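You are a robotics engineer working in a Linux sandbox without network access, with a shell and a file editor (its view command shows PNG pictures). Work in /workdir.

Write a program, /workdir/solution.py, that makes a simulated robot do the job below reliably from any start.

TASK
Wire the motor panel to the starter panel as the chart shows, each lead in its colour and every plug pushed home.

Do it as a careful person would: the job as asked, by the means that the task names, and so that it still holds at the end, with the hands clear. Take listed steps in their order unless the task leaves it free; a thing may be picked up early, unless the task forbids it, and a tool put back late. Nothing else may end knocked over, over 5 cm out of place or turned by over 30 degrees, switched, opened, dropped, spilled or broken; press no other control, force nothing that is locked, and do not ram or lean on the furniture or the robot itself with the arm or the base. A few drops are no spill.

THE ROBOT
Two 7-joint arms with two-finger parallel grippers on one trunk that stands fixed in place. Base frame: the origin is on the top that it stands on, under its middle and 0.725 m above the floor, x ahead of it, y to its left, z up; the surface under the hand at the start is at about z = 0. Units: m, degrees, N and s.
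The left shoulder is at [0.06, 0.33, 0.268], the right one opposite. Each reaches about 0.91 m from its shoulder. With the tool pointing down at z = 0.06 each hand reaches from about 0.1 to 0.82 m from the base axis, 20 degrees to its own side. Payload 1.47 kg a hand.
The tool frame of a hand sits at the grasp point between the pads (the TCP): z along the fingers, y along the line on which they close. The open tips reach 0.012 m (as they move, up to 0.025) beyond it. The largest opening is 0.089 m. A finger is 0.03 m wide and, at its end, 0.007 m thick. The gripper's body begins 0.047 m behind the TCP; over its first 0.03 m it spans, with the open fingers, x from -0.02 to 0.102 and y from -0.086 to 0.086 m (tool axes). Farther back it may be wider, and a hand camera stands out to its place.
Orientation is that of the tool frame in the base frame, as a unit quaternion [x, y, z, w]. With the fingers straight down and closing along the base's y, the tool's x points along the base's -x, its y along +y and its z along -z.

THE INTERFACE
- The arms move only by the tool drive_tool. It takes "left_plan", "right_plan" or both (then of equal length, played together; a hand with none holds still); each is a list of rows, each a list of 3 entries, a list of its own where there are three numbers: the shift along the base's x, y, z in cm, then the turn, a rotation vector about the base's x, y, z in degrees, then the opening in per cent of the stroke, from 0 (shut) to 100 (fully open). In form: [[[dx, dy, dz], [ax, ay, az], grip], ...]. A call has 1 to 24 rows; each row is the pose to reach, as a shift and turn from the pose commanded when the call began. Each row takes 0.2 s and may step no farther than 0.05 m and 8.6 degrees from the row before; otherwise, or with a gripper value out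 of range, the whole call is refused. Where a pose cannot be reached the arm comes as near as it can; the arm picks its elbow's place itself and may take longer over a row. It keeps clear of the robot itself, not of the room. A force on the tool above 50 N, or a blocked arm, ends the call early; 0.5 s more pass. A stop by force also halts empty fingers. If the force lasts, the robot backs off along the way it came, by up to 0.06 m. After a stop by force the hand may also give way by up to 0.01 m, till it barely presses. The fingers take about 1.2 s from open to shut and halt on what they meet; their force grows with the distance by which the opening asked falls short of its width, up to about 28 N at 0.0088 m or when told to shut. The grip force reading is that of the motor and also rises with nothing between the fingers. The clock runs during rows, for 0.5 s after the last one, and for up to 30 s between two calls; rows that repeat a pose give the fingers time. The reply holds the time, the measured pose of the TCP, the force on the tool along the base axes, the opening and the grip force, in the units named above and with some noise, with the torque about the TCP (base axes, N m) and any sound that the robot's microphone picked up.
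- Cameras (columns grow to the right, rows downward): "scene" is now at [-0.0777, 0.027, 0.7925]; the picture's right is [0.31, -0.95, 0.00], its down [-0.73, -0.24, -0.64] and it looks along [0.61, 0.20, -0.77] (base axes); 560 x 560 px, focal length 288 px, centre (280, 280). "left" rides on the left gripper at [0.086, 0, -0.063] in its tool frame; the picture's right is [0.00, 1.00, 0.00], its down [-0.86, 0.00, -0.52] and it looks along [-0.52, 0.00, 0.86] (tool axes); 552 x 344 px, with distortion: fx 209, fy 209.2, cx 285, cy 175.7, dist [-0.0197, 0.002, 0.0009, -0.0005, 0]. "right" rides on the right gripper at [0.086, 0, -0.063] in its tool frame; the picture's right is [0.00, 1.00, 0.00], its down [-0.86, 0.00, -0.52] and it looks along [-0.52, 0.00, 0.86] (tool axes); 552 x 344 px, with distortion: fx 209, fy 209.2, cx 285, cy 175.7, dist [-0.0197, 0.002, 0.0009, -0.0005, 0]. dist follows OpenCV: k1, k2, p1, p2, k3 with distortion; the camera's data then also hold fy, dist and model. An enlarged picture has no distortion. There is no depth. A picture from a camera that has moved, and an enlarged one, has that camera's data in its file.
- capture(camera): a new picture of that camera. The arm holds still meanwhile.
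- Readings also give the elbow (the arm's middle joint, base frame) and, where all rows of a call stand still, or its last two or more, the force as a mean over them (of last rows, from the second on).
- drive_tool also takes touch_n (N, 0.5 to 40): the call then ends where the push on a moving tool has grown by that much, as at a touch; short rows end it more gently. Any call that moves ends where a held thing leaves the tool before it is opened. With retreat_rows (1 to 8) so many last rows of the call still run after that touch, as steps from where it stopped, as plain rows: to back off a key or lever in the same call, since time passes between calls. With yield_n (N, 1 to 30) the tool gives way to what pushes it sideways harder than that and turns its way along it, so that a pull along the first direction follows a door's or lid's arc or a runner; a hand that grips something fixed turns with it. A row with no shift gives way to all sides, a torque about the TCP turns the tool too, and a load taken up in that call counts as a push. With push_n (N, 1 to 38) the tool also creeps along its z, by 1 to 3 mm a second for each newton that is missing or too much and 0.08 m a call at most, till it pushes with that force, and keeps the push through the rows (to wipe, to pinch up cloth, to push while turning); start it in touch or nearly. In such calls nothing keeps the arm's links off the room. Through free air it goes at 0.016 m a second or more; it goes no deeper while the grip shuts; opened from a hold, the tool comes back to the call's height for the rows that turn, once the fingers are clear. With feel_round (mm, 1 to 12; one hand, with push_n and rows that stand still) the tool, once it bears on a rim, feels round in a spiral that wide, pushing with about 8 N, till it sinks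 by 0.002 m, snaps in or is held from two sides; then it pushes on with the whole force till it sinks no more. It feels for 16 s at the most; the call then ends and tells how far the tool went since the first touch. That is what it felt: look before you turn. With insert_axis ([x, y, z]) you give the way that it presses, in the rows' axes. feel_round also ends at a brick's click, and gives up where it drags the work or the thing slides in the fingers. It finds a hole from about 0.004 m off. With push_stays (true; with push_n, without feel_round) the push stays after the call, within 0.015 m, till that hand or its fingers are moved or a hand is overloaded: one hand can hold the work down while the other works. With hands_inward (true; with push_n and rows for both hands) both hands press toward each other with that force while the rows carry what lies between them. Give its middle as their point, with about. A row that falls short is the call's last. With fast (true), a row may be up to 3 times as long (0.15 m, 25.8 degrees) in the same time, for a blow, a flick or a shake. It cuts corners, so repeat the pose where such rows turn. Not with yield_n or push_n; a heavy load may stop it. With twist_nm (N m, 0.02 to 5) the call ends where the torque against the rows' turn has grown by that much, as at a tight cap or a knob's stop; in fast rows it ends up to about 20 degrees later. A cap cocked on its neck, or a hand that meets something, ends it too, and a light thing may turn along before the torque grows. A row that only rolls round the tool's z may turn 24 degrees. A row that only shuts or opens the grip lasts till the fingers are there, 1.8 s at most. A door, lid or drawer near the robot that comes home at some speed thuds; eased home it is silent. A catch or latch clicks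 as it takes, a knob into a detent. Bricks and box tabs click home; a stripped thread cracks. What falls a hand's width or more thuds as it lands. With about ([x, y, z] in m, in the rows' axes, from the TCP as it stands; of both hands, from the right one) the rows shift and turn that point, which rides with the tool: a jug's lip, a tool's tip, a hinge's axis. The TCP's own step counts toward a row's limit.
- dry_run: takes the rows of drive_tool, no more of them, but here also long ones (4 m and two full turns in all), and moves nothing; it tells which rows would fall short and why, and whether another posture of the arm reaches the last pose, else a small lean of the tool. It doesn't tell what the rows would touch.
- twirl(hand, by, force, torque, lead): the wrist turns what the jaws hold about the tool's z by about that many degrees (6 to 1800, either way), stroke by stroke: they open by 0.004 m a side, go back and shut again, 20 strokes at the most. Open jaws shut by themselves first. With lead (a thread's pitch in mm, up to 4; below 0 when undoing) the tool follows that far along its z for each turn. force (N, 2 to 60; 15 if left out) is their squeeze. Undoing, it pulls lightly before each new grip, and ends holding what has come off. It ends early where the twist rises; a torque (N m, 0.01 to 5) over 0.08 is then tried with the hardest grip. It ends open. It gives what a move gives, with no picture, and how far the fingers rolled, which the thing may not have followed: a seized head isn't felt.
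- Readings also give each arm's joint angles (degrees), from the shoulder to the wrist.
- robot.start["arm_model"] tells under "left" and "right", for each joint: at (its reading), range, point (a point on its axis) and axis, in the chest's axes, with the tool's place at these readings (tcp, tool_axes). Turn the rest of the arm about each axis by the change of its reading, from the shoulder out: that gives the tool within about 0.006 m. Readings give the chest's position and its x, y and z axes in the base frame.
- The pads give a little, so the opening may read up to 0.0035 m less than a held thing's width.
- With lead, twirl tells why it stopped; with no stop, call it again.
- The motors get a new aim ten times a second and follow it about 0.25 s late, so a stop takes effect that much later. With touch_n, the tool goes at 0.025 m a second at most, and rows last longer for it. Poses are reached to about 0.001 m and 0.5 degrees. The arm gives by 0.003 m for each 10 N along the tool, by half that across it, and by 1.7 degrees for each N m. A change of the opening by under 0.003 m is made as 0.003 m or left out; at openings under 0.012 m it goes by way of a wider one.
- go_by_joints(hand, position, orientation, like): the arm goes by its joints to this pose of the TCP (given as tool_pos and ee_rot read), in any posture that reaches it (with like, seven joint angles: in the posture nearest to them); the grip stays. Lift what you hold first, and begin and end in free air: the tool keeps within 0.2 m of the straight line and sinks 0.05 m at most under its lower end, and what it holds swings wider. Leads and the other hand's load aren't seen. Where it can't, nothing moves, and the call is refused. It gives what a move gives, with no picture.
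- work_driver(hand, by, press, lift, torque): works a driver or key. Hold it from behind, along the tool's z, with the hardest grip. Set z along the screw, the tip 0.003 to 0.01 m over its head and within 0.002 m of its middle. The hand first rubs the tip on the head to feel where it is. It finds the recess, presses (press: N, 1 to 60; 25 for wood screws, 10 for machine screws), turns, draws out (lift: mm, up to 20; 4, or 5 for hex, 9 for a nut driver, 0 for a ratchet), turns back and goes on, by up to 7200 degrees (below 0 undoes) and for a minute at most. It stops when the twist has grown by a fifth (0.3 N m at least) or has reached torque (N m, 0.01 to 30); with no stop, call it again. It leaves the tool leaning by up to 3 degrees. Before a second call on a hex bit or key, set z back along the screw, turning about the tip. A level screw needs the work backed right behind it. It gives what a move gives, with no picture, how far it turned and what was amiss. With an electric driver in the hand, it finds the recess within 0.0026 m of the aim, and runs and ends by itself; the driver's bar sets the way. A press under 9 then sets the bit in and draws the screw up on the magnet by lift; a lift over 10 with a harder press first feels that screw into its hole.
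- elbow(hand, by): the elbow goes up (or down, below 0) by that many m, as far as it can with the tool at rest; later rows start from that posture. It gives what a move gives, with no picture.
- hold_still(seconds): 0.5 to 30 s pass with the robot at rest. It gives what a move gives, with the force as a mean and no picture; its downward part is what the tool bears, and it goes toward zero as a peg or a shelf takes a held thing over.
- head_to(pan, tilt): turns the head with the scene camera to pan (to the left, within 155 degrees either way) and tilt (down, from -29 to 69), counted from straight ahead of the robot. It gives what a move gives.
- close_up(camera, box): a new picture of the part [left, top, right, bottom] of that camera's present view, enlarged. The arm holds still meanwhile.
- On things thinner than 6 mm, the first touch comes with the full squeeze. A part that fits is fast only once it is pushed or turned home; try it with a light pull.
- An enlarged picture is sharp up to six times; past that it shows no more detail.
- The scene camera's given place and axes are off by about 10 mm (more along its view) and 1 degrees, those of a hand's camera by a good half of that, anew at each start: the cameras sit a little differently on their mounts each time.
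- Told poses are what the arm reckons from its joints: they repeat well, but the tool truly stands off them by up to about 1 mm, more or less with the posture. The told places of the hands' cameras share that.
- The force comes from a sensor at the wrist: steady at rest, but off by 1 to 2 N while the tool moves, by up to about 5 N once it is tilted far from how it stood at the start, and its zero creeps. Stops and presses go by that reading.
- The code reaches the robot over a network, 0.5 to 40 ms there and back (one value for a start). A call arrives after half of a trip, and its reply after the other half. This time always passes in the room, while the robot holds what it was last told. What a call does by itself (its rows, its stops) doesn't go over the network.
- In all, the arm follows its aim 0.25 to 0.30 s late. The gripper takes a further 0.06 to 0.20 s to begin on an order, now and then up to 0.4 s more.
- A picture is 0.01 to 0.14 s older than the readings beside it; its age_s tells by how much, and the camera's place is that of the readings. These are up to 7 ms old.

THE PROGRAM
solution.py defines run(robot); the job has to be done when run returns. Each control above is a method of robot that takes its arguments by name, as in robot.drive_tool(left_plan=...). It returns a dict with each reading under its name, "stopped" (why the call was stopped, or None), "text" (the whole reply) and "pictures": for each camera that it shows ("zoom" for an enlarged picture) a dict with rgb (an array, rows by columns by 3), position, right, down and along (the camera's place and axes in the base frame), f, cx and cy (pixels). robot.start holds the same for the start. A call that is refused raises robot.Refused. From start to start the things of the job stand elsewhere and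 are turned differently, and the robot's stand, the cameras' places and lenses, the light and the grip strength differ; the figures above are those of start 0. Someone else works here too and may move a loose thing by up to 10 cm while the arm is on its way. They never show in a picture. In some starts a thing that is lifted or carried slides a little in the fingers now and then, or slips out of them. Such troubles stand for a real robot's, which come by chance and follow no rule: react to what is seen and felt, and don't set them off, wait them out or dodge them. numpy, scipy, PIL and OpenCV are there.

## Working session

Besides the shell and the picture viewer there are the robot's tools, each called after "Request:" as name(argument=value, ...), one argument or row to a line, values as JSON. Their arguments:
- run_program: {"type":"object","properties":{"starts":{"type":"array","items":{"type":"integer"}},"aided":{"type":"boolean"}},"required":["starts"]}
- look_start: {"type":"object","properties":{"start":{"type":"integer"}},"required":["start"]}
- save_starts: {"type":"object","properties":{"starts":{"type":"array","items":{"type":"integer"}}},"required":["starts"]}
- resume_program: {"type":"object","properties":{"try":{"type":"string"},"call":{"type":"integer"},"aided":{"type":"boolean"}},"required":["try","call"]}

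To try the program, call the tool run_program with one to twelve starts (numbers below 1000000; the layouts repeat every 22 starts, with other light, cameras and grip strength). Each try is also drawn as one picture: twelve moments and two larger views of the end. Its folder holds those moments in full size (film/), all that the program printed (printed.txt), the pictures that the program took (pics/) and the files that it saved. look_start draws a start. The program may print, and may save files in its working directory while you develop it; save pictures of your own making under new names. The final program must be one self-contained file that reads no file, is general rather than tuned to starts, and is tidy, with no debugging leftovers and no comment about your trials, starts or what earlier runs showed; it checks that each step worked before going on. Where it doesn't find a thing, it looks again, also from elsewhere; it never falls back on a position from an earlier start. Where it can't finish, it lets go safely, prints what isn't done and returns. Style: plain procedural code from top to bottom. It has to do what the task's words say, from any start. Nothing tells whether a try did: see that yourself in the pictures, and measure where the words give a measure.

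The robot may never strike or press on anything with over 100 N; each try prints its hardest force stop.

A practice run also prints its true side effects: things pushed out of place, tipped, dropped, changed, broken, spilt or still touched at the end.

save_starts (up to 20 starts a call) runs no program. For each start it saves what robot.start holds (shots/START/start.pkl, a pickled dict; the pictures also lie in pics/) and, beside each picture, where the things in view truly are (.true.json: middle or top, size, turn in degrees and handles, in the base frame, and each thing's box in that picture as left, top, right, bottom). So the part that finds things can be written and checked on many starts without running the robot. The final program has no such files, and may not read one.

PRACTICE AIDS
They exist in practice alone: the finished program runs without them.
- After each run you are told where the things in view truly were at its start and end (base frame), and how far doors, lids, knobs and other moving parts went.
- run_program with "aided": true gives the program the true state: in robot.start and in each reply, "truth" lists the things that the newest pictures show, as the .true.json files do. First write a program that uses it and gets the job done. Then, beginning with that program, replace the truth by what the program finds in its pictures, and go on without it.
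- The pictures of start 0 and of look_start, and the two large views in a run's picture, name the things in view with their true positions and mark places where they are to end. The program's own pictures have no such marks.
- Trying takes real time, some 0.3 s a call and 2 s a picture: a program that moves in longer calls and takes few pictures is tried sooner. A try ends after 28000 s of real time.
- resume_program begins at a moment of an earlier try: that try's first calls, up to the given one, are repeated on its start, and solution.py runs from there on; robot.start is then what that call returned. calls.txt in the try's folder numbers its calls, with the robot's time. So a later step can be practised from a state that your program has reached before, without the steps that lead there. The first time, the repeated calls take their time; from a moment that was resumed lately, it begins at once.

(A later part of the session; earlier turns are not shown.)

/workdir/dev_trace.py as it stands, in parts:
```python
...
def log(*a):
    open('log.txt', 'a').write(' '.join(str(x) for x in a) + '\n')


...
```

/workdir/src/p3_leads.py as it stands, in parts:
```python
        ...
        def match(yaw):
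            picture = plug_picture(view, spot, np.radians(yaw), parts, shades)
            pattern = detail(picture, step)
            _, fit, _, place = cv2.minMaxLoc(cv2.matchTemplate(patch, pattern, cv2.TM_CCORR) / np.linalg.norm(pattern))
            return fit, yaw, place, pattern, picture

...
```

View /workdir/runs/018_start14/film.png

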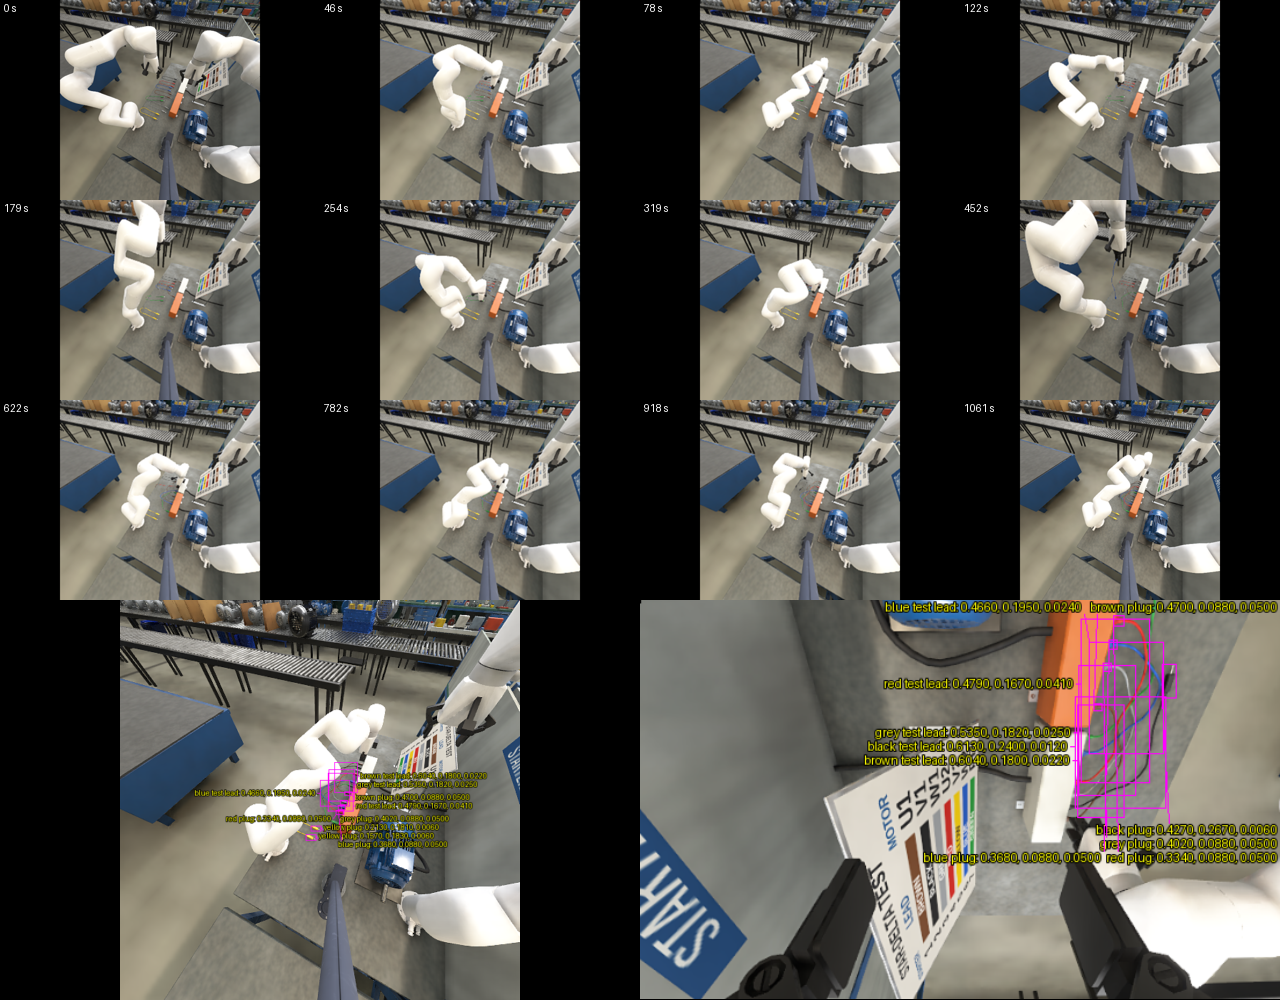

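```bash
cd /workdir && sed -n 105,150p runs/018_start2/log.txt | cut -c1-260
```

```text
STEP {'plug': ('blue', array([0.637, 0.188]), 11), 'socket': 8, 'landing': array([0.376, 0.3  ])}
       152.0 [0.639, 0.179, 0.1451] [12. -0. -0.] F [-0.1, 0.7, -0.2] w 0.0216  J [-22, 38, 47, 90, -30, 65, 134]
   near [(array([0.6364, 0.1891]), 10, 0.96, 0.0)]
       153.4 [0.6338, 0.2, 0.1127] [10.  0. -0.] F [0.0, 0.4, -0.4] w 0.0216  J [-25, 40, 48, 95, -33, 60, 133]
       154.5 [0.6339, 0.199, 0.0509] [10. -0. -0.] F [0.2, 0.4, 0.0] w 0.0216  J [-22, 44, 43, 96, -36, 54, 135]
       156.1 [0.6345, 0.2002, 0.0273] [10.  0.  0.] F [-0.3, 0.4, -0.2] w 0.0216  J [-22, 47, 42, 97, -39, 52, 136]
       157.2 [0.6347, 0.2003, 0.0275] [10.  0.  0.] F [-0.3, 0.2, -0.1] w 0.0124  J [-22, 47, 42, 97, -39, 52, 136]
       158.4 [0.6343, 0.2005, 0.1104] [10.  0. -0.] F [-0.2, 1.1, 0.0] w 0.0124  J [-25, 40, 48, 95, -33, 60, 133]
       160.9 [0.635, 0.1997, 0.3001] [80. -0. -0.] F [0.1, 0.5, -0.8] w 0.0124  J [34, 26, -30, 74, 13, 84, 175]
       166.3 [0.6355, 0.2007, 0.4949] [80. 20.  3.] F [-0.8, 0.5, 0.0] w 0.0124  J [46, 18, -45, 60, 11, 86, 176]
       171.7 [0.4252, 0.3244, 0.4948] [80.  0.  0.] F [-0.3, 0.6, -0.6] w 0.0124  J [113, 23, -134, 85, 18, 110, 153]
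       177.0 [0.5954, 0.3245, 0.2601] [80.  0. -0.] F [-0.4, 0.6, -0.1] w 0.0124  J [153, -13, -149, 97, -7, 71, 175]
       179.9 [0.565, 0.1359, 0.1452] [0. 0. 0.] F [-0.7, 1.1, -0.3] w 0.0124  J [157, -27, -130, 107, -24, 58, 128]
       180.9 [0.5659, 0.1265, 0.0903] [ 0. -0. -0.] F [0.0, 1.0, -0.3] w 0.0124  J [160, -33, -133, 108, -30, 52, 132]
       182.2 [0.5652, 0.1207, 0.0724] [ 0. -0. -0.] F [-0.1, 0.8, 0.3] w 0.0124  J [160, -37, -131, 108, -35, 52, 136]
       189.0 [0.5637, 0.1089, 0.0664] [ 1. -1.  1.] F [0.1, 1.7, 0.1] w 0.0124 ['the left tool went since the first touch: [-0.0026, -0.0051, -0.0054]', 'stopped in row 3 (left hand): it sank and bears again, or is held from two sides; the commanded pose is no
       189.8 [0.5643, 0.1097, 0.0655] [ 0.  0. -0.] F [-0.3, 1.9, -0.5] w 0.0124  J [161, -39, -131, 107, -36, 52, 137]
       192.7 [0.5646, 0.1078, 0.0641] [ 0. -1. -1.] F [-6.7, 23.1, 5.1] w 0.0127  J [162, -39, -132, 106, -37, 53, 138]
       193.5 [0.5646, 0.1079, 0.0636] [-0. -0.  0.] F [-4.8, 14.8, 2.6] w 0.0124  J [161, -39, -131, 107, -37, 52, 138]
       195.1 [0.5645, 0.108, 0.0636] [-0. -0.  0.] F [0.1, 0.3, 0.0] w 0.0216  J [161, -39, -131, 107, -38, 52, 138]
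       196.5 [0.565, 0.1177, 0.0733] [-0.  1.  0.] F [-0.1, 0.5, -0.4] w 0.0216  J [158, -38, -129, 108, -36, 51, 136]
       197.7 [0.5654, 0.1175, 0.0735] [-0.  1.  0.] F [0.4, 0.1, -0.2] w 0.0  J [158, -38, -129, 108, -36, 51, 136]
! second push 
       199.1 [0.5654, 0.1175, 0.0735] [-0.  1.  0.] F [0.4, 0.4, -0.2] w 0.0208  J [158, -38, -129, 108, -36, 51, 136]
       200.6 [0.5654, 0.1172, 0.0985] [ 0. -0. -0.] F [0.2, 0.8, 0.2] w 0.0208  J [158, -36, -128, 106, -34, 55, 136]
       201.6 [0.5652, 0.1178, 0.1448] [ 0. -0. -0.] F [0.2, 0.3, 0.3] w 0.0208  J [155, -32, -123, 104, -30, 60, 133]
       203.3 [0.3696, 0.005, 0.2231] [ -0. -10.  -0.] F [-0.2, 0.7, -0.3] w 0.0888  J [160, -8, -108, 114, -14, 73, 148]
       207.0 [0.6125, 0.0051, 0.2234] [ -0. -10.   9.] F [-0.8, 0.8, -0.3] w 0.0888 ['left hand out of reach, approached as far as the arm can: row 7 (row 7: joint 1 at its end (1 is at the shoulder); short by 0.035 '] J [176, -66, -90, 67, -80, 104, 153]
! posture
       207.8 [0.6122, 0.0059, 0.2287] [ -0. -10.   9.] F [-1.0, 0.9, -0.4] w 0.0888 ['left hand out of reach, approached as far as the arm can: row 1 (row 1: joint 1 at its end (1 is at the shoulder); short by 0.033 '] J [176, -66, -90, 67, -80, 105, 152]
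! proud [1.5, None, None, None, None, None, None, None, None, None, None, None, None, None]
! press 8
       213.9 [0.5647, 0.1266, 0.1455] [0. 0. 0.] F [0.3, 0.7, 0.2] w 0.0208  J [36, 19, -16, 107, 6, 54, 108]
       214.7 [0.5655, 0.1282, 0.156] [ 0. -0.  0.] F [-0.3, 0.5, 0.7] w 0.0208  J [36, 19, -16, 106, 6, 56, 108]
       215.5 [0.5656, 0.128, 0.1418] [ 0. -0. -0.] F [0.0, 0.8, 0.2] w 0.0208  J [36, 20, -16, 106, 6, 55, 108]
       218.9 [0.5651, 0.1278, 0.0707] [0. 0. 0.] F [-0.4, 1.0, 0.0] w 0.0208  J [35, 26, -14, 110, 9, 44, 106]
       220.3 [0.565, 0.1276, 0.0706] [0. 0. 0.] F [-0.4, 0.9, 0.2] w 0.0  J [35, 26, -14, 110, 9, 44, 106]
       221.4 [0.565, 0.1276, 0.0706] [0. 0. 0.] F [-0.3, 1.0, 0.1] w 0.0208  J [35, 26, -14, 110, 9, 44, 106]
       223.0 [0.5657, 0.1276, 0.096] [ 0. -0. -0.] F [0.2, 0.5, -0.1] w 0.0208  J [35, 24, -15, 109, 8, 48, 107]
       224.0 [0.5648, 0.1283, 0.1451] [-0.  0.  0.] F [-0.3, 0.4, -0.1] w 0.0208  J [36, 19, -15, 107, 6, 54, 107]
! press 7
       224.8 [0.5318, 0.1262, 0.1446] [ 0. -0. -0.] F [-0.1, 0.9, 0.0] w 0.0208  J [38, 14, -15, 114, 5, 53, 110]
       225.6 [0.5313, 0.1288, 0.156] [0. 0. 0.] F [0.0, 0.4, -0.3] w 0.0208  J [38, 13, -15, 114, 4, 54, 110]
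       226.3 [0.5317, 0.1269, 0.142] [ 0. -0. -0.] F [0.1, 1.1, -0.1] w 0.0208  J [38, 14, -15, 114, 5, 52, 110]
       229.7 [0.5311, 0.1286, 0.0715] [0. 0. 0.] F [0.1, 0.4, 0.4] w 0.0208  J [36, 21, -14, 118, 8, 41, 108]
       231.1 [0.531, 0.1286, 0.0715] [0. 0. 0.] F [-0.3, 0.5, 0.5] w 0.0084  J [36, 21, -14, 118, 8, 41, 108]
```

```bash
cd /workdir && python tmp/vt.py 018_start2 3 0.9 150-215
```

```text
(no output)
```

View /workdir/tmp/a.png

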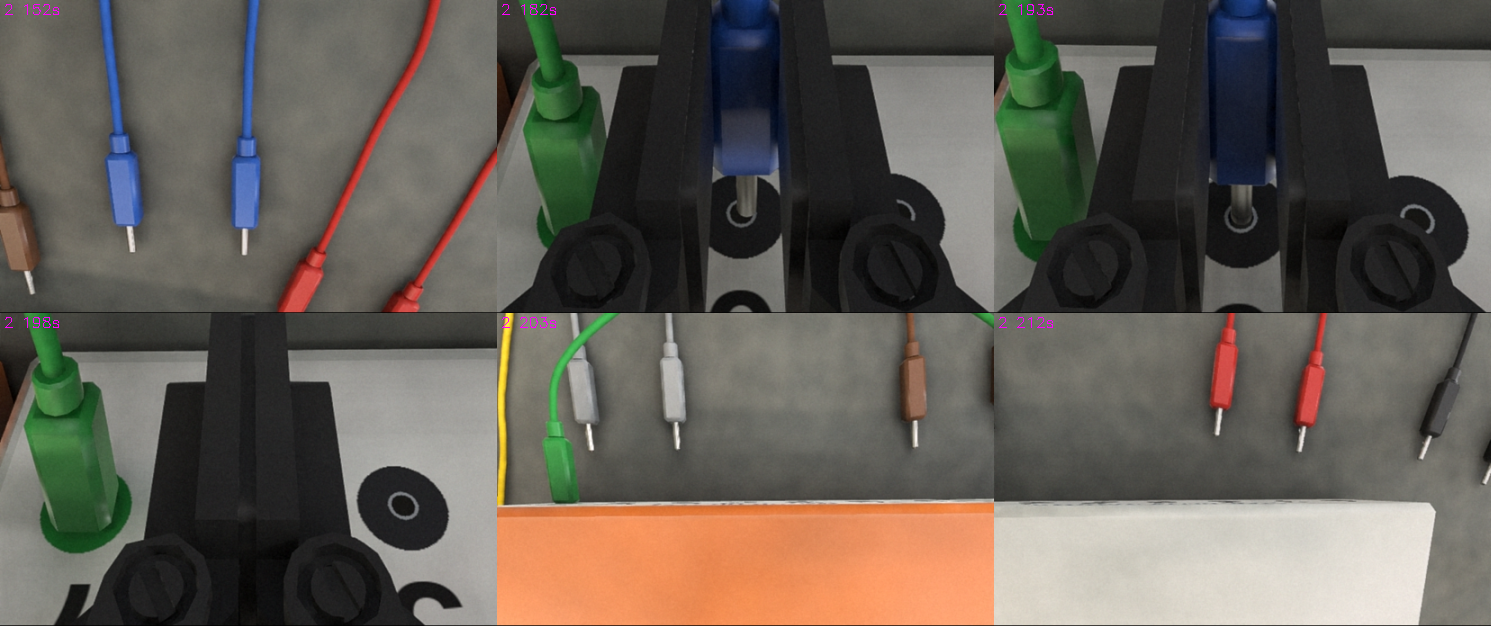

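```bash
cd /workdir && cat > tmp/ins.py <<'EOF'
import sys,re,glob
for run in sys.argv[1:]:
  for d in sorted(glob.glob(f'/workdir/runs/{run}')):
    L=open(d+'/log.txt').read().split('\n'); step=''
    def P(l):
        m=re.match(r'\s+([\d.]+) (\[.*?\]) \[(.*?)\] F (\[.*?\]) w (\S+)',l)
        return m and (float(m[1]),eval(m[2]),m[3],eval(m[4]),float(m[5]),l)
    for i,l in enumerate(L):
        if l.startswith('STEP'): step=(re.findall(r"\('(\w+)'",l) or ['un'])[0][:3]+' '+(re.findall(r"'socket': (\d+)",l) or [''])[0]
        if 'since the first touch' in l:
            a,b=P(L[i-1]),P(l); nx=[P(x) for x in L[i+1:i+4] if P(x)]
            went=eval(re.search(r'first touch: (\[.*?\])',l)[1]); J=eval(l[l.rindex('J ')+2:])
            push=next((x for x in nx if x[3][1]>8 or 'snap' in x[5] or 'passed' in x[5]),nx[-1])
            print(d[-9:].split('t')[-1],'%4d'%b[0],step.ljust(6),'J1 %4d'%J[0],'z0 %.1f'%(a[1][2]*1e3),'dt %.1f'%(b[0]-a[0]),'went',[round(1e3*x,1) for x in went],'y %.1f'%(b[1][1]*1e3),'ang',re.sub(r'\s+',' ',b[2]),'snap' if 'snap' in l else '','| y %.1f F %.0f'%(push[1][1]*1e3,push[3][1]),'S' if 'snap' in push[5] else '-')
EOF
python tmp/ins.py '018_*'
```

```text
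11   78 gre 7  J1 -103 z0 71.2 dt 3.6 went [0.3, -6.7, 1.1] y 103.3 ang  0. -2. -0.  | y 98.3 F 24 S
11  109 gre 0  J1  -15 z0 69.7 dt 3.7 went [-0.3, -10.7, 1.8] y 103.9 ang  0. -2. 0.  | y 99.1 F 25 S
11  229 bro 13 J1   23 z0 71.0 dt 3.5 went [-0.1, -6.7, 1.0] y 101.9 ang  0. -2. -0.  | y 97.0 F 24 S
11  292 un 13  J1   25 z0 71.1 dt 3.5 went [0.4, -6.4, 0.8] y 103.1 ang -0. -2. -0.  | y 98.0 F 24 S
11  337 bro 6  J1   65 z0 69.6 dt 3.7 went [0.1, -11.0, 2.0] y 102.7 ang  1. -1. -0.  | y 97.4 F 24 S
11  393 yel 9  J1 -116 z0 69.7 dt 3.5 went [0.4, -9.7, 1.0] y 103.4 ang -0. -1. -0.  | y 98.0 F 24 S
11  425 yel 1  J1  -27 z0 70.1 dt 3.9 went [0.0, -10.8, 1.8] y 102.5 ang  0. -2. 0.  | y 97.5 F 24 S
11  558 bla 12 J1    4 z0 71.2 dt 3.6 went [0.3, -6.0, 0.4] y 103.8 ang -0. -1. -1.  | y 98.0 F 24 S
11  638 un 12  J1   31 z0 69.7 dt 3.9 went [0.6, -9.8, 1.1] y 104.3 ang -0. -1. -1.  | y 99.0 F 24 S
11  720 un 12  J1   36 z0 70.1 dt 3.7 went [0.3, -6.8, 1.1] y 104.6 ang  0. -2. -0.  | y 100.1 F 24 S
11  985 un 12  J1   40 z0 69.8 dt 3.1 went [0.2, -6.3, -0.1] y 109.1 ang  0. -3. -1.  | y 108.9 F 23 -
14   84 bro 13 J1   33 z0 69.6 dt 6.0 went [-1.3, -12.0, 4.4] y 105.5 ang -0. -3. -1.  | y 100.8 F 24 S
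14  133 bro 6  J1  149 z0 68.9 dt 5.5 went [-0.5, -11.8, 2.9] y 103.6 ang  0. -3. -1.  | y 99.6 F 24 S
14  193 gre 11 J1 -129 z0 69.0 dt 4.3 went [0.2, -10.2, 1.2] y 104.6 ang -0. -1. -1.  | y 99.4 F 24 S
14  224 gre 4  J1  -76 z0 70.6 dt 3.8 went [-0.5, -10.9, 2.2] y 104.1 ang  0. -2. -1.  | y 99.0 F 24 S
14  324 gre 7  J1 -105 z0 70.4 dt 5.5 went [0.3, -11.2, 2.6] y 105.1 ang -0. -2. -1.  | y 100.0 F 25 S
14  357 gre 0  J1  -13 z0 70.3 dt 3.8 went [-0.1, -11.3, 2.4] y 102.9 ang  0. -1. -0.  | y 97.8 F 24 S
14  471 blu 8  J1   -2 z0 69.7 dt 3.7 went [-0.2, -10.7, 2.0] y 105.6 ang  1. -1. -1.  | y 100.3 F 23 S
14  502 blu 3  J1    8 z0 69.9 dt 3.7 went [-0.5, -10.3, 1.7] y 105.0 ang  0. -2. -1.  | y 99.7 F 25 S
14  618 red 10 J1   18 z0 70.1 dt 3.9 went [-0.4, -10.5, 1.7] y 103.4 ang  0. -2. -1.  | y 98.7 F 24 S
14  699 un 10  J1   45 z0 69.7 dt 4.8 went [0.4, -7.1, 1.9] y 104.6 ang -0. -3. -1.  | y 100.0 F 24 S
14  778 un 10  J1   51 z0 70.8 dt 3.4 went [0.3, -6.1, 0.9] y 105.7 ang -0. -2. -0.  | y 100.9 F 24 S
14  844 red 2  J1   54 z0 74.4 dt 3.7 went [-0.2, -10.9, 2.3] y 102.2 ang  0. -2. -0.  | y 97.2 F 24 S
14  981 bla 12 J1   39 z0 69.0 dt 4.1 went [0.0, -11.1, 2.2] y 105.8 ang -0. -3. -2.  | y 106.3 F 23 -
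14 1051 un 12  J1   40 z0 69.9 dt 3.5 went [-0.3, -10.2, 1.1] y 105.1 ang  0. -3. -1.  | y 100.2 F 23 S
2   78 gre 7  J1 -104 z0 72.0 dt 3.4 went [0.2, -9.6, 1.1] y 103.4 ang  0. -2. -1.  | y 98.0 F 24 S
2  126 gre 0  J1   -9 z0 70.1 dt 3.7 went [-0.7, -11.4, 2.2] y 102.7 ang  0. -2. -1.  | y 97.9 F 24 S
2  189 blu 8  J1  162 z0 72.4 dt 6.8 went [-2.6, -5.1, -5.4] y 108.9 ang  1. -1. 1.  | y 107.8 F 23 -
2  330 red 10 J1  168 z0 70.7 dt 6.8 went [-2.7, -11.8, -0.5] y 102.0 ang  1. -2. -0.  | y 97.1 F 24 S
2  361 red 2  J1  135 z0 71.1 dt 3.4 went [-0.2, -9.6, 1.1] y 103.1 ang  0. -2. -1.  | y 97.6 F 24 S
2  474 yel 9  J1 -112 z0 71.8 dt 4.4 went [0.0, -9.8, 1.5] y 101.9 ang -0. -2. -1.  | y 96.4 F 23 S
2  557 un 9   J1 -115 z0 70.8 dt 4.3 went [-0.2, -10.2, 1.2] y 103.6 ang  0. -1. -0.  | y 98.3 F 24 S
2  639 un 9   J1 -118 z0 71.8 dt 4.3 went [-2.0, -11.4, -0.3] y 104.4 ang  1. -2. 0.  | y 99.3 F 23 S
2  668 yel 1  J1  -25 z0 71.2 dt 3.4 went [0.0, -10.5, 1.5] y 102.9 ang -0. -2. -1.  | y 98.3 F 24 S
2  730 bro 13 J1 -148 z0 71.9 dt 5.5 went [-1.2, -5.8, 4.1] y 108.8 ang  0. -3. -1.  | y 107.8 F 23 -
2 1051 blu 8  J1   44 z0 71.9 dt 3.8 went [0.0, -10.6, 1.9] y 101.9 ang  0. -3. -2.  | y 97.3 F 24 S
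2 1110 blu 3  J1   92 z0 71.8 dt 3.8 went [-0.2, -10.7, 1.8] y 103.0 ang  0. -2. -1.  | y 98.3 F 25 S
2 1254 gre 11 J1   34 z0 70.9 dt 3.6 went [-0.4, -11.1, 1.5] y 104.2 ang  0. -3. -1.  | y 99.5 F 24 S
7   79 gre 7  J1 -103 z0 72.2 dt 3.7 went [0.5, -7.0, 0.9] y 102.0 ang -0. -2. -0.  | y 97.2 F 24 S
7  110 gre 0  J1  -15 z0 70.4 dt 4.3 went [-0.2, -11.0, 1.9] y 103.3 ang  0. -1. 0.  | y 98.0 F 24 S
7  174 blu 8  J1  166 z0 70.0 dt 10.2 went [0.4, -8.2, 2.8] y 101.2 ang -0. -4. -1.  | y 102.3 F 23 -
7  277 un 8   J1   62 z0 70.0 dt 3.8 went [0.4, -6.5, 0.7] y 102.2 ang -0. -1. -1.  | y 96.8 F 24 S
7  317 blu 3  J1   56 z0 70.6 dt 3.4 went [0.1, -6.4, 0.7] y 102.5 ang  0. -1. -1.  | y 97.3 F 24 S
7  378 red 10 J1  171 z0 70.2 dt 5.4 went [0.3, -7.8, 2.4] y 101.2 ang  0. -4. -1.  | y 101.6 F 24 -
7  435 red 2  J1  126 z0 70.7 dt 4.1 went [0.0, -6.9, 0.8] y 101.4 ang  0. -2. 0.  | y 95.8 F 25 S
7  618 bro 6  J1   47 z0 70.3 dt 4.2 went [0.4, -10.1, 1.1] y 100.7 ang  0. -2. -0.  | y 95.6 F 24 S
7  903 gre 11 J1   50 z0 69.5 dt 3.5 went [0.2, -7.4, 0.9] y 103.2 ang  0. -1. -1.  | y 97.8 F 24 S
7  933 gre 4  J1  103 z0 71.4 dt 3.3 went [0.1, -6.2, 0.8] y 102.7 ang  0. -1. -0.  | y 97.3 F 24 S
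```

```bash
cd /workdir && sed -n 27,60p runs/018_start7/log.txt | cut -c1-330
```

```text
   plan [(0.6, 'GREEN'), (1.3, 'BROWN'), (1.4, 'GREEN'), (2.0, 'BROWN'), (3.6, 'green'), (3.6, 'green'), (3.9, 'green'), (3.9, 'green'), (3.9, 'BLUE'), (4.1, 'green'), (4.1, 'green'), (4.1, 'brown'), (4.3, 'RED'), (4.3, 'brown')]
STEP {'plug': ('green', array([0.431, 0.138]), 2), 'socket': 7, 'landing': array([0.37, 0.3 ])}
       44.8 [0.4312, 0.1283, 0.145] [ 1.  0. -0.] F [-0.3, 0.4, -0.3] w 0.0212  J [-3, -3, 31, 134, 2, 48, 118]
   near [(array([0.4305, 0.1374]), 0, 0.95, 0.0)]
       46.2 [0.4311, 0.1481, 0.113] [ 0.  0. -0.] F [0.1, 0.3, -0.1] w 0.0212  J [-4, -1, 30, 138, 1, 42, 116]
       47.2 [0.4311, 0.1492, 0.0512] [-0. -0.  0.] F [-0.1, -0.2, -0.1] w 0.0212  J [-3, 9, 28, 141, -9, 32, 122]
       49.0 [0.4299, 0.1475, 0.0298] [-0. -0.  0.] F [-0.4, -0.2, 0.8] w 0.0212 ["stopped in row 1 (left hand): the force on the tool changed by as much as was asked; the commanded pose now lies on the row's line"] J [-1, 13, 26, 141, -12, 28, 125]
       50.1 [0.4299, 0.1476, 0.0298] [-0. -0.  0.] F [0.0, 0.0, 0.0] w 0.0124  J [-1, 13, 26, 141, -13, 28, 125]
       51.3 [0.4296, 0.1479, 0.11] [-0.  0.  0.] F [0.0, -0.1, -0.7] w 0.0124  J [-3, 0, 29, 139, 0, 41, 116]
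       54.0 [0.4307, 0.1479, 0.2997] [80. -0.  0.] F [0.5, -0.4, -0.7] w 0.0124  J [-45, -29, 58, 117, 24, 80, 175]
       59.4 [0.4297, 0.1474, 0.4949] [80.  0. -0.] F [0.0, -0.1, -0.3] w 0.0124  J [-81, -36, 63, 73, 37, 119, 167]
       64.8 [0.4198, 0.3248, 0.4951] [80.  0.  0.] F [0.0, -0.4, -0.3] w 0.0124  J [-80, -31, 49, 85, 25, 114, 145]
       70.2 [0.5904, 0.3246, 0.26] [80.  0. -0.] F [0.1, -0.1, -0.1] w 0.0124  J [-116, -35, 98, 97, 35, 80, 146]
       72.9 [0.5298, 0.1363, 0.1454] [-0. -0.  0.] F [-0.1, -0.2, -0.3] w 0.0128  J [-99, -27, 115, 114, 29, 57, 92]
       73.9 [0.53, 0.1269, 0.0934] [ 0. -0.  0.] F [0.1, 0.0, 0.3] w 0.0124  J [-103, -32, 122, 116, 35, 52, 89]
       75.3 [0.5293, 0.1199, 0.0722] [ 0. -0.  0.] F [0.0, -0.1, 0.1] w 0.0124  J [-104, -35, 124, 116, 38, 50, 88]
       79.0 [0.5301, 0.102, 0.0734] [-0. -2. -0.] F [-0.2, 0.4, 0.1] w 0.0124 ['the left tool went since the first touch: [0.0005, -0.007, 0.0009]', 'stopped in row 3 (left hand): it sank and bears again, or is held from two sides; the commanded pose is now the measured one'] J [-103, -37, 124, 112, 37, 53, 91]
       79.7 [0.5296, 0.1028, 0.0724] [-0. -0.  0.] F [0.4, 0.1, 0.1] w 0.0124  J [-103, -36, 124, 114, 39, 51, 90]
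       82.7 [0.53, 0.0972, 0.0727] [ 1. -1. -1.] F [-7.6, 24.1, 6.8] w 0.0128 ['heard: snap'] J [-103, -38, 124, 112, 38, 53, 92]
       83.5 [0.5299, 0.0979, 0.072] [ 0. -0.  0.] F [-5.9, 18.0, 4.8] w 0.0128  J [-103, -37, 124, 113, 39, 52, 90]
       84.8 [0.5298, 0.0981, 0.072] [ 0. -0.  0.] F [0.3, -0.5, 0.1] w 0.0216  J [-103, -37, 124, 113, 40, 52, 90]
       86.6 [0.53, 0.0904, 0.0916] [0. 1. 1.] F [-0.4, 2.9, 0.9] w 0.0216 ["stopped in row 1 (left hand): the force on the tool changed by as much as was asked; the commanded pose now lies on the row's line"] J [-101, -35, 122, 113, 39, 53, 90]
       87.7 [0.5283, 0.0902, 0.1202] [-0.  1.  1.] F [0.1, 0.9, 0.4] w 0.0216 ['stopped in row 2 (left hand): the force on the tool passed its limit at 50 N (the readings are from after the stop); the commanded'] J [-98, -33, 118, 112, 36, 56, 92]
       89.7 [0.349, 0.1794, 0.2749] [  0. -16.   0.] F [0.3, -0.1, 0.0] w 0.0888  J [-31, -43, 52, 130, 17, 83, 99]
survey 1 
      green [0.348 0.288] yaw -83 s0.94/1.00 t0.0
   plan [(0.0, 'GREEN'), (6, 'UN')]
STEP {'plug': ('green', array([0.348, 0.288]), -83), 'socket': 0}
       94.6 [0.3398, 0.2869, 0.1446] [-83.  -0.  -0.] F [0.1, -0.3, 0.0] w 0.0208  J [-7, -33, 17, 160, 11, 52, 7]
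   near [(array([0.3486, 0.2882]), -81, 0.95, 0.0)]
       95.7 [0.3588, 0.2907, 0.1131] [-81.  -0.   0.] F [-0.1, 0.2, -0.1] w 0.0208  J [-9, -24, 18, 160, 10, 43, 8]
       96.7 [0.3593, 0.2889, 0.0509] [-81.   0.  -0.] F [0.0, -0.2, 0.0] w 0.0208  J [-11, -11, 20, 162, 8, 28, 11]
       98.2 [0.3601, 0.2899, 0.0278] [-82.  -0.  -0.] F [0.2, -0.1, 0.1] w 0.0208  J [-12, -5, 21, 163, 4, 22, 13]
       99.3 [0.36, 0.29, 0.0278] [-82.  -0.   0.] F [0.3, -0.1, -0.1] w 0.0124  J [-12, -5, 20, 163, 6, 22, 11]
```

```bash
cd /workdir && sed -n 409,432p runs/018_start7/log.txt | cut -c1-300; python tmp/vt.py 018_start7 3 0.9 640-712
```

```text
      yellow [0.189 0.101] yaw -20 s0.91/0.95 t50.0
   plan [(4.7, 'black'), (4.9, 'black'), (5.0, 'black'), (5.2, 'black'), (5.4, 'black'), (5.6, 'black'), (5.7, 'black'), (6.1, 'black'), (6.2, 'black'), (7.0, 'grey'), (7.1, 'grey'), (7.2, 'grey'), (7.4, 'grey'), (7.5, 'grey')]
STEP {'point': array([0.829, 0.296]), 'pose': (-90.5, -10), 'colour': 'black', 'landing': array([0.49, 0.3 ]), 'buried': False}
       661.5 [0.7905, 0.2969, 0.1603] [-90. -10.  -0.] F [-0.4, 0.1, 0.0] w 0.0152  J [11, 53, -17, 54, 14, 65, -3]
       662.5 [0.7995, 0.2958, 0.1071] [-90. -10.  -0.] F [0.0, -0.1, 0.4] w 0.0152  J [11, 58, -16, 53, 15, 60, -3]
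       663.6 [0.8098, 0.2959, 0.0466] [-91. -10.   0.] F [0.2, 0.0, 0.3] w 0.0152  J [9, 66, -15, 48, 15, 57, -4]
       665.2 [0.8127, 0.2968, 0.0296] [-90. -10.   0.] F [-0.3, 0.0, 0.9] w 0.0152 ["stopped in row 1 (left hand): the force on the tool changed by as much as was asked; the commanded pose now lies on the row's line"] J [9, 69, -14, 46, 15, 56, -3]
       666.4 [0.8125, 0.2964, 0.0291] [-91. -10.   0.] F [-0.1, -0.2, 0.4] w 0.0  J [9, 69, -14, 46, 15, 56, -3]
       667.5 [0.8125, 0.2965, 0.0294] [-91. -10.   0.] F [-0.1, 0.0, 0.8] w 0.0208  J [9, 69, -14, 46, 15, 56, -3]
       669.1 [0.8081, 0.2962, 0.0538] [-90. -10.   0.] F [-0.3, -0.1, -0.1] w 0.0208  J [9, 65, -14, 50, 15, 57, -3]
       671.0 [0.8084, 0.2966, 0.1441] [-90. -10.   0.] F [0.0, -0.2, 0.4] w 0.0208  J [8, 61, -15, 42, 13, 68, -2]
       674.5 [0.3666, 0.0046, 0.2226] [ -0. -10.  -0.] F [0.1, -0.2, 0.2] w 0.0888  J [69, 2, -20, 115, -6, 71, 141]
       677.7 [0.6456, 0.0043, 0.2237] [  0. -10.  10.] F [-1.0, 0.3, 0.4] w 0.0888  J [49, 43, -27, 61, 4, 75, 119]
! proud [2.0, None, 1.4, 1.4, None, None, 1.4, None, 2.0, None, 2.0, None, None, 2.0]
       681.5 [0.6871, 0.176, 0.3895] [  0. -16.  15.] F [-0.1, 0.0, 0.3] w 0.0888  J [38, 35, -32, 50, -1, 88, 105]
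       685.2 [0.2754, 0.1759, 0.386] [ -0. -16.   0.] F [-0.1, -0.2, 0.6] w 0.0888  J [67, -32, -14, 118, -17, 106, 143]
survey 2 
      black [0.866 0.096] yaw 3 s0.82/1.00 t50.0 
      black [0.81 0.09] yaw 2 s0.81/1.00 t50.0 
      grey [0.334 0.162] yaw 15 s0.83/0.95 t12.9 
      grey [0.284 0.16 ] yaw 11 s0.76/0.83 t13.0 
      yellow [0.14  0.123] yaw -23 s0.92/1.00 t50.0 
      yellow [0.19  0.101] yaw -20 s0.90/0.97 t50.0
   plan [(5.2, 'black'), (5.6, 'yellow'), (5.6, 'black'), (5.7, 'black'), (6.1, 'yellow'), (6.1, 'black'), (6.6, 'yellow'), (7.0, 'grey'), (7.1, 'yellow'), (7.1, 'grey'), (7.2, 'grey'), (7.3, 'yellow'), (7.4, 'grey'), (7.5, 'grey')]
```

View /workdir/tmp/a.png

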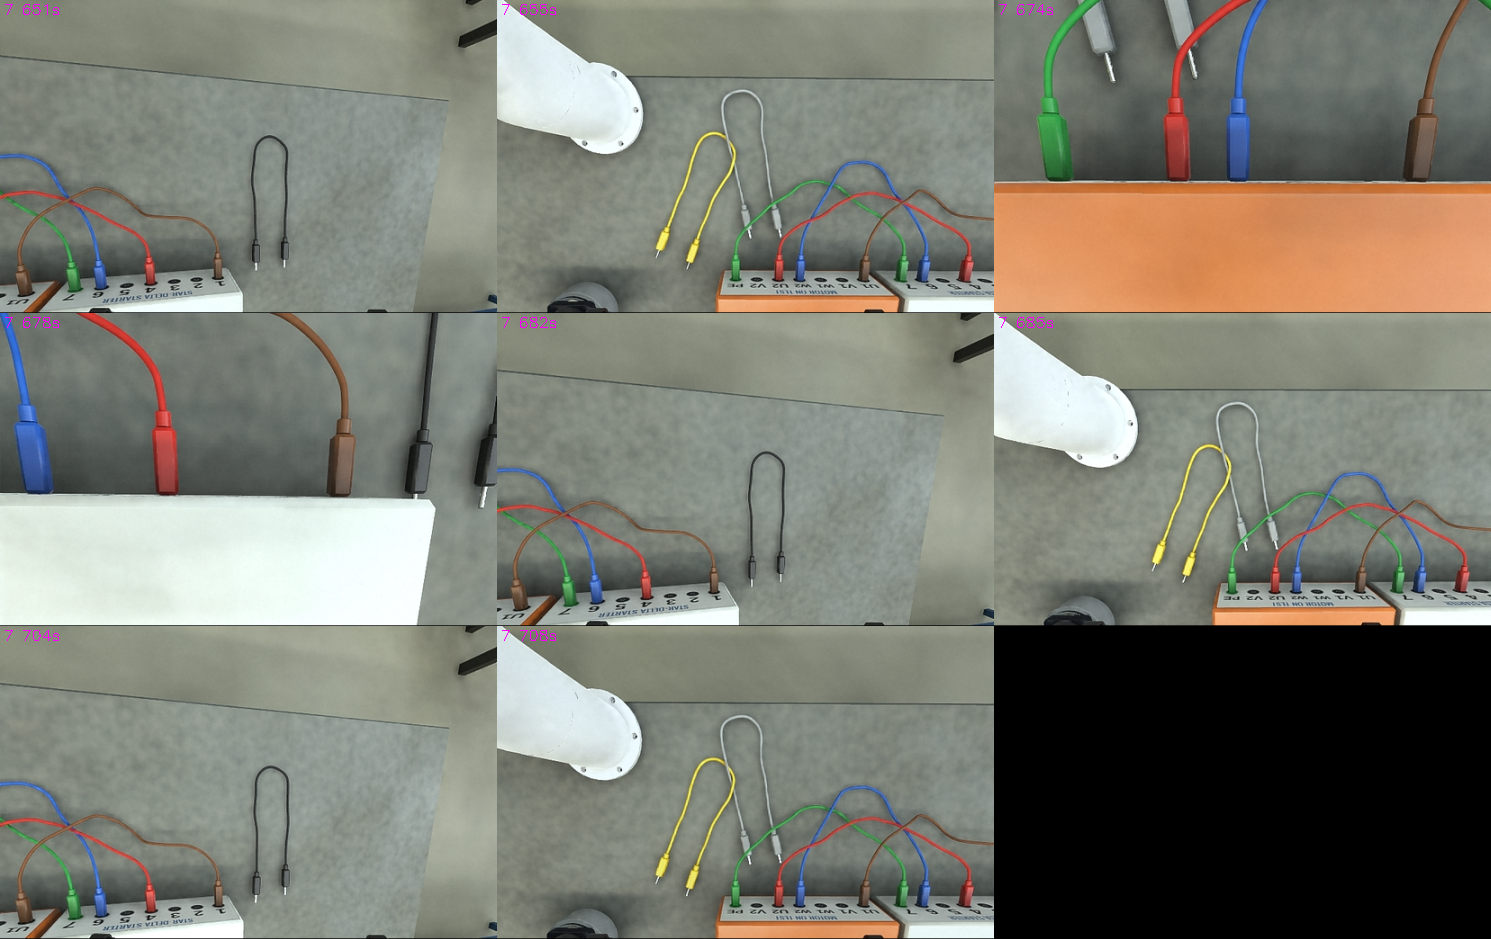

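```bash
cd /workdir && for s in 7 14; do grep -A4 "heard: snap'" runs/018_start$s/log.txt | cut -c1-130 | sed 's/stopped in row 1 (left hand): the force on the tool//' | head -42; done; grep -n "" runs/018_start7/calls.txt | sed -n 42,52p | cut -c1-300
```

```text
       82.7 [0.53, 0.0972, 0.0727] [ 1. -1. -1.] F [-7.6, 24.1, 6.8] w 0.0128 ['heard: snap'] J [-103, -38, 124, 112, 38, 53, 92]
       83.5 [0.5299, 0.0979, 0.072] [ 0. -0.  0.] F [-5.9, 18.0, 4.8] w 0.0128  J [-103, -37, 124, 113, 39, 52, 90]
       84.8 [0.5298, 0.0981, 0.072] [ 0. -0.  0.] F [0.3, -0.5, 0.1] w 0.0216  J [-103, -37, 124, 113, 40, 52, 90]
       86.6 [0.53, 0.0904, 0.0916] [0. 1. 1.] F [-0.4, 2.9, 0.9] w 0.0216 [" ch
       87.7 [0.5283, 0.0902, 0.1202] [-0.  1.  1.] F [0.1, 0.9, 0.4] w 0.0216 ['stopped in row 2 (left hand): the force on the too
--
       113.7 [0.2659, 0.098, 0.071] [ 0. -1. -0.] F [-0.6, 24.5, 7.8] w 0.0124 ['heard: snap'] J [-17, -31, 71, 157, 43, 44, 108]
       114.7 [0.2659, 0.0984, 0.0707] [ 0. -1. -0.] F [0.9, -0.1, -0.7] w 0.0124 ["stopped in row 1 (left hand): the force on the 
       115.9 [0.2659, 0.0984, 0.0707] [ 0. -1. -0.] F [-0.1, -0.2, -0.1] w 0.0216  J [-16, -31, 70, 157, 43, 44, 107]
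       117.4 [0.2656, 0.0975, 0.0965] [ 0. -1. -0.] F [0.0, -0.2, 0.1] w 0.0216  J [-12, -36, 64, 156, 42, 50, 107]
       118.4 [0.2656, 0.0977, 0.1444] [ 0. -1. -0.] F [0.1, -0.3, 0.0] w 0.0216  J [-8, -42, 56, 153, 38, 61, 108]
--
       281.5 [0.5641, 0.0968, 0.0714] [ 0. -1. -1.] F [-8.7, 23.9, 6.9] w 0.0128 ['heard: snap'] J [62, 36, -42, 105, 29, 52, 96]
       282.3 [0.5638, 0.0972, 0.071] [ 0. -0.  0.] F [-5.2, 18.4, 4.2] w 0.0124  J [62, 35, -42, 106, 30, 50, 96]
       283.9 [0.5638, 0.0972, 0.0711] [ 0. -0.  0.] F [0.1, 0.0, 0.2] w 0.0216  J [62, 35, -42, 106, 30, 50, 96]
       285.6 [0.5643, 0.09, 0.0902] [-0.  1.  0.] F [1.1, 2.5, 0.5] w 0.0216 ["
       287.3 [0.5638, 0.0868, 0.1453] [-0.  2.  0.] F [0.2, -0.4, 0.1] w 0.0216  J [64, 28, -45, 103, 24, 58, 99]
--
       320.9 [0.368, 0.0973, 0.0709] [ 0. -1. -1.] F [-1.9, 23.9, 8.9] w 0.0124 ['heard: snap'] J [56, 1, -18, 145, 0, 35, 128]
       321.7 [0.3678, 0.0977, 0.0704] [ 0. -0.  0.] F [-0.5, 12.9, 2.8] w 0.0124  J [56, 1, -18, 146, 0, 33, 127]
       323.3 [0.3679, 0.0978, 0.0705] [-0. -0.  0.] F [0.1, -0.2, 0.2] w 0.0216  J [55, 1, -18, 146, 0, 33, 127]
       324.9 [0.3676, 0.0917, 0.0962] [-1.  1.  1.] F [0.2, -0.4, 0.2] w 0.0216  J [55, -3, -18, 145, -1, 37, 128]
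       325.8 [0.3678, 0.0917, 0.1454] [ 0.  0. -0.] F [0.3, -0.3, 0.4] w 0.0216  J [54, -9, -16, 141, -3, 48, 130]
--
       393.7 [0.6324, 0.1005, 0.0673] [ 0. -0. -0.] F [-11.3, 25.7, 4.3] w 0.0128 ['heard: snap'] J [166, -52, -129, 86, -43, 63, 
! second push heard: snap
       394.8 [0.6321, 0.1008, 0.067] [0. 0. 0.] F [0.0, -0.1, 0.6] w 0.0124 [" 
       396.0 [0.632, 0.1008, 0.0669] [0. 0. 0.] F [0.0, -0.2, 0.2] w 0.0216  J [165, -52, -129, 88, -44, 62, 136]
       397.5 [0.632, 0.101, 0.0917] [0. 0. 0.] F [0.1, -0.3, 0.0] w 0.0216  J [164, -50, -127, 87, -42, 65, 136]
--
       438.7 [0.3341, 0.0958, 0.0703] [ 0. -2. -0.] F [-1.0, 24.8, 7.6] w 0.0124 ['heard: snap'] J [128, -50, -87, 144, -62, 62, 1
       439.8 [0.3338, 0.0969, 0.0691] [0. 0. 0.] F [1.1, -1.1, -3.8] w 0.0124 ["stopped in row 1 (left hand): the force on the too
       440.8 [0.334, 0.0961, 0.0711] [-0.  1.  1.] F [0.0, -0.3, 0.0] w 0.0216  J [124, -47, -86, 147, -61, 55, 174]
       442.3 [0.3339, 0.0969, 0.096] [ 0.  1. -0.] F [0.0, -0.3, -0.1] w 0.0216  J [120, -43, -80, 146, -53, 56, 170]
       443.3 [0.3333, 0.097, 0.1455] [0. 0. 0.] F [0.1, -0.3, -0.1] w 0.0216  J [112, -40, -67, 144, -42, 60, 164]
--
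       621.8 [0.47, 0.0956, 0.0701] [ 0. -1. -0.] F [-6.3, 23.5, 8.9] w 0.0128 ['heard: snap'] J [47, 16, -18, 126, 6, 40, 116]
       622.6 [0.4697, 0.096, 0.0696] [0. 0. 0.] F [-2.6, 15.7, 4.5] w 0.0124  J [47, 15, -17, 128, 7, 38, 115]
       624.1 [0.4697, 0.0961, 0.0696] [ 0. -0.  0.] F [-0.1, -0.2, 0.4] w 0.0216  J [47, 15, -17, 128, 7, 38, 115]
       626.0 [0.4702, 0.0903, 0.0928] [-0.  1.  0.] F [0.1, 1.2, 1.0] w 0.0216 ["stopped in row 1 (left hand): the force on the to
       627.0 [0.4697, 0.0902, 0.1449] [-0.  1.  0.] F [-0.5, -0.4, 0.0] w 0.0216  J [47, 7, -17, 124, 4, 49, 117]
--
       87.7 [0.7353, 0.1008, 0.0731] [ 0. -1. -1.] F [-11.8, 23.8, 5.7] w 0.0127 ['heard: snap'] J [33, 76, -53, 33, 50, 85, 98]
       88.8 [0.7352, 0.1011, 0.0727] [ 0. -1. -1.] F [-1.0, 1.3, 0.0] w 0.0125 ["stopped in row 1 (left hand): the force on the to
       89.8 [0.7352, 0.101, 0.0727] [ 0. -1. -0.] F [-0.1, 0.0, -0.1] w 0.0215  J [34, 74, -52, 36, 50, 83, 96]
       91.5 [0.7351, 0.1009, 0.0978] [ 0. -1. -1.] F [0.0, 0.0, 0.0] w 0.0215  J [32, 73, -52, 33, 49, 86, 98]
       94.3 [0.733, 0.101, 0.1453] [ 0. -1. -0.] F [-0.2, 0.0, 0.2] w 0.0215  J [22, 70, -16, 22, 14, 90, 106]
--
       136.9 [0.4709, 0.0996, 0.0704] [ 0. -1. -0.] F [-7.1, 23.5, 9.3] w 0.0125 ['heard: snap'] J [148, -32, -116, 124, -41, 50, 
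       137.9 [0.4709, 0.0998, 0.0704] [ 0. -1. -1.] F [-0.7, 1.6, -0.1] w 0.0125 ["stopped in row 1 (left hand): the force on the 
       138.8 [0.4709, 0.0997, 0.0704] [ 0. -1. -1.] F [-0.2, -0.1, -0.2] w 0.0215  J [148, -32, -116, 124, -41, 49, 148]
       140.4 [0.4712, 0.0989, 0.095] [ 0. -1. -0.] F [-0.4, 0.0, 0.0] w 0.0215  J [145, -30, -112, 124, -37, 52, 146]
       141.4 [0.4708, 0.0987, 0.1458] [ 0. -1. -0.] F [-0.3, -0.2, 0.0] w 0.0215  J [138, -25, -103, 122, -31, 58, 142]
--
       197.5 [0.6672, 0.0994, 0.071] [ 1. -2. -1.] F [-11.4, 23.6, 7.0] w 0.0127 ['heard: snap'] J [-128, -58, 131, 74, 42, 69, 91
       198.3 [0.6671, 0.1002, 0.0701] [0. 0. 0.] F [-8.7, 18.8, 4.7] w 0.0127  J [-128, -56, 131, 76, 43, 66, 89]
       199.9 [0.667, 0.1002, 0.0701] [ 0. -0.  0.] F [-0.3, 0.1, -0.2] w 0.0215  J [-128, -57, 131, 76, 43, 66, 89]
       201.6 [0.6672, 0.0918, 0.0877] [-0.  1.  0.] F [0.0, 1.0, 0.5] w 0.0215 ["stopped in row 1 (left hand): the force on the to
       202.5 [0.6666, 0.0916, 0.1442] [-0.  1.  0.] F [0.2, 0.1, -0.2] w 0.0215  J [-127, -52, 127, 72, 42, 75, 91]
--
       228.5 [0.403, 0.099, 0.0711] [ 0. -1. -0.] F [-5.2, 23.7, 9.0] w 0.0125 ['heard: snap'] J [-76, -16, 111, 138, 24, 39, 107]
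       229.5 [0.403, 0.099, 0.0712] [ 0. -1. -0.] F [-0.6, 1.0, 0.3] w 0.0125 ["stopped in row 1 (left hand): the force on the too
       230.7 [0.403, 0.099, 0.0711] [ 0. -1. -0.] F [-0.2, 0.1, -0.1] w 0.0215  J [-76, -16, 111, 138, 24, 39, 107]
       232.2 [0.4031, 0.0979, 0.0963] [ 0. -1. -0.] F [-0.4, 0.0, -0.3] w 0.0215  J [-66, -12, 101, 138, 17, 42, 112]
       233.2 [0.403, 0.0987, 0.145] [ 0. -1. -0.] F [-0.6, -0.2, -0.1] w 0.0215  J [-41, -13, 73, 135, 16, 50, 112]
--
       328.5 [0.5312, 0.1, 0.0714] [ 1. -2. -1.] F [-7.6, 25.2, 5.9] w 0.0127 ['heard: snap'] J [-104, -37, 125, 112, 37, 53, 92]
       329.2 [0.5309, 0.1007, 0.0706] [0. 0. 0.] F [-4.7, 17.8, 2.9] w 0.0125  J [-104, -36, 125, 113, 39, 51, 90]
       330.6 [0.5308, 0.1008, 0.0707] [ 0. -0.  0.] F [-0.3, -0.1, -0.2] w 0.0215  J [-104, -36, 125, 113, 39, 51, 90]
       332.6 [0.5309, 0.0916, 0.0945] [-0.  1.  0.] F [-0.5, 0.9, -0.2] w 0.0215 ["stopped in row 1 (left hand): the force on the 
       333.5 [0.5304, 0.0913, 0.1448] [-0.  1.  0.] F [-0.3, -0.1, -0.4] w 0.0215  J [-98, -30, 117, 110, 33, 59, 94]
--
       360.7 [0.2671, 0.0978, 0.0711] [ 0. -1. -0.] F [-1.4, 24.0, 9.1] w 0.0125 ['heard: snap'] J [-13, -27, 67, 157, 38, 42, 111
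       361.6 [0.2671, 0.0978, 0.0711] [ 0. -1. -0.] F [-0.5, 1.1, -0.1] w 0.0125 ["stopped in row 1 (left hand): the force on the 
       362.8 [0.2671, 0.0978, 0.0711] [ 0. -1. -0.] F [-0.3, -0.1, -0.3] w 0.0215  J [-13, -27, 67, 157, 38, 42, 111]
       364.3 [0.267, 0.0974, 0.0962] [ 0. -1. -0.] F [-0.3, -0.1, -0.4] w 0.0215  J [-10, -32, 62, 156, 38, 48, 110]
       365.3 [0.2662, 0.0973, 0.1445] [ 0. -1. -0.] F [-0.4, -0.1, -0.2] w 0.0215  J [-6, -39, 53, 153, 35, 60, 110]
--
       475.1 [0.5652, 0.1003, 0.0716] [ 1. -1. -1.] F [-8.3, 23.1, 7.4] w 0.0127 ['heard: snap'] J [-1, 32, 29, 105, -21, 50, 129]
       475.9 [0.5648, 0.1005, 0.0709] [0. 0. 0.] F [-5.0, 16.0, 3.5] w 0.0125  J [-2, 31, 30, 108, -20, 47, 128]
       477.5 [0.5647, 0.1007, 0.0708] [ 0. -0.  0.] F [-0.3, 0.2, -0.1] w 0.0215  J [-2, 31, 29, 108, -20, 47, 128]
       479.4 [0.5648, 0.0915, 0.0946] [-0.  1.  0.] F [-0.1, 0.3, -0.2] w 0.0215 ["stopped in row 1 (left hand): the force on the 
       480.3 [0.5649, 0.0895, 0.1453] [-1.  1.  0.] F [-0.1, 0.5, -0.4] w 0.0215  J [-3, 24, 32, 104, -14, 55, 124]
--
42:42 82.7 s drive_tool
43:43 83.5 s drive_tool
44:44 84.8 s drive_tool
45:45 86.6 s drive_tool
46:46 87.7 s drive_tool
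47:47 89.7 s drive_tool
48:48 89.8 s close_up
49:49 94.6 s drive_tool
50:50 94.7 s close_up
51:51 95.7 s drive_tool
52:52 96.7 s drive_tool
```

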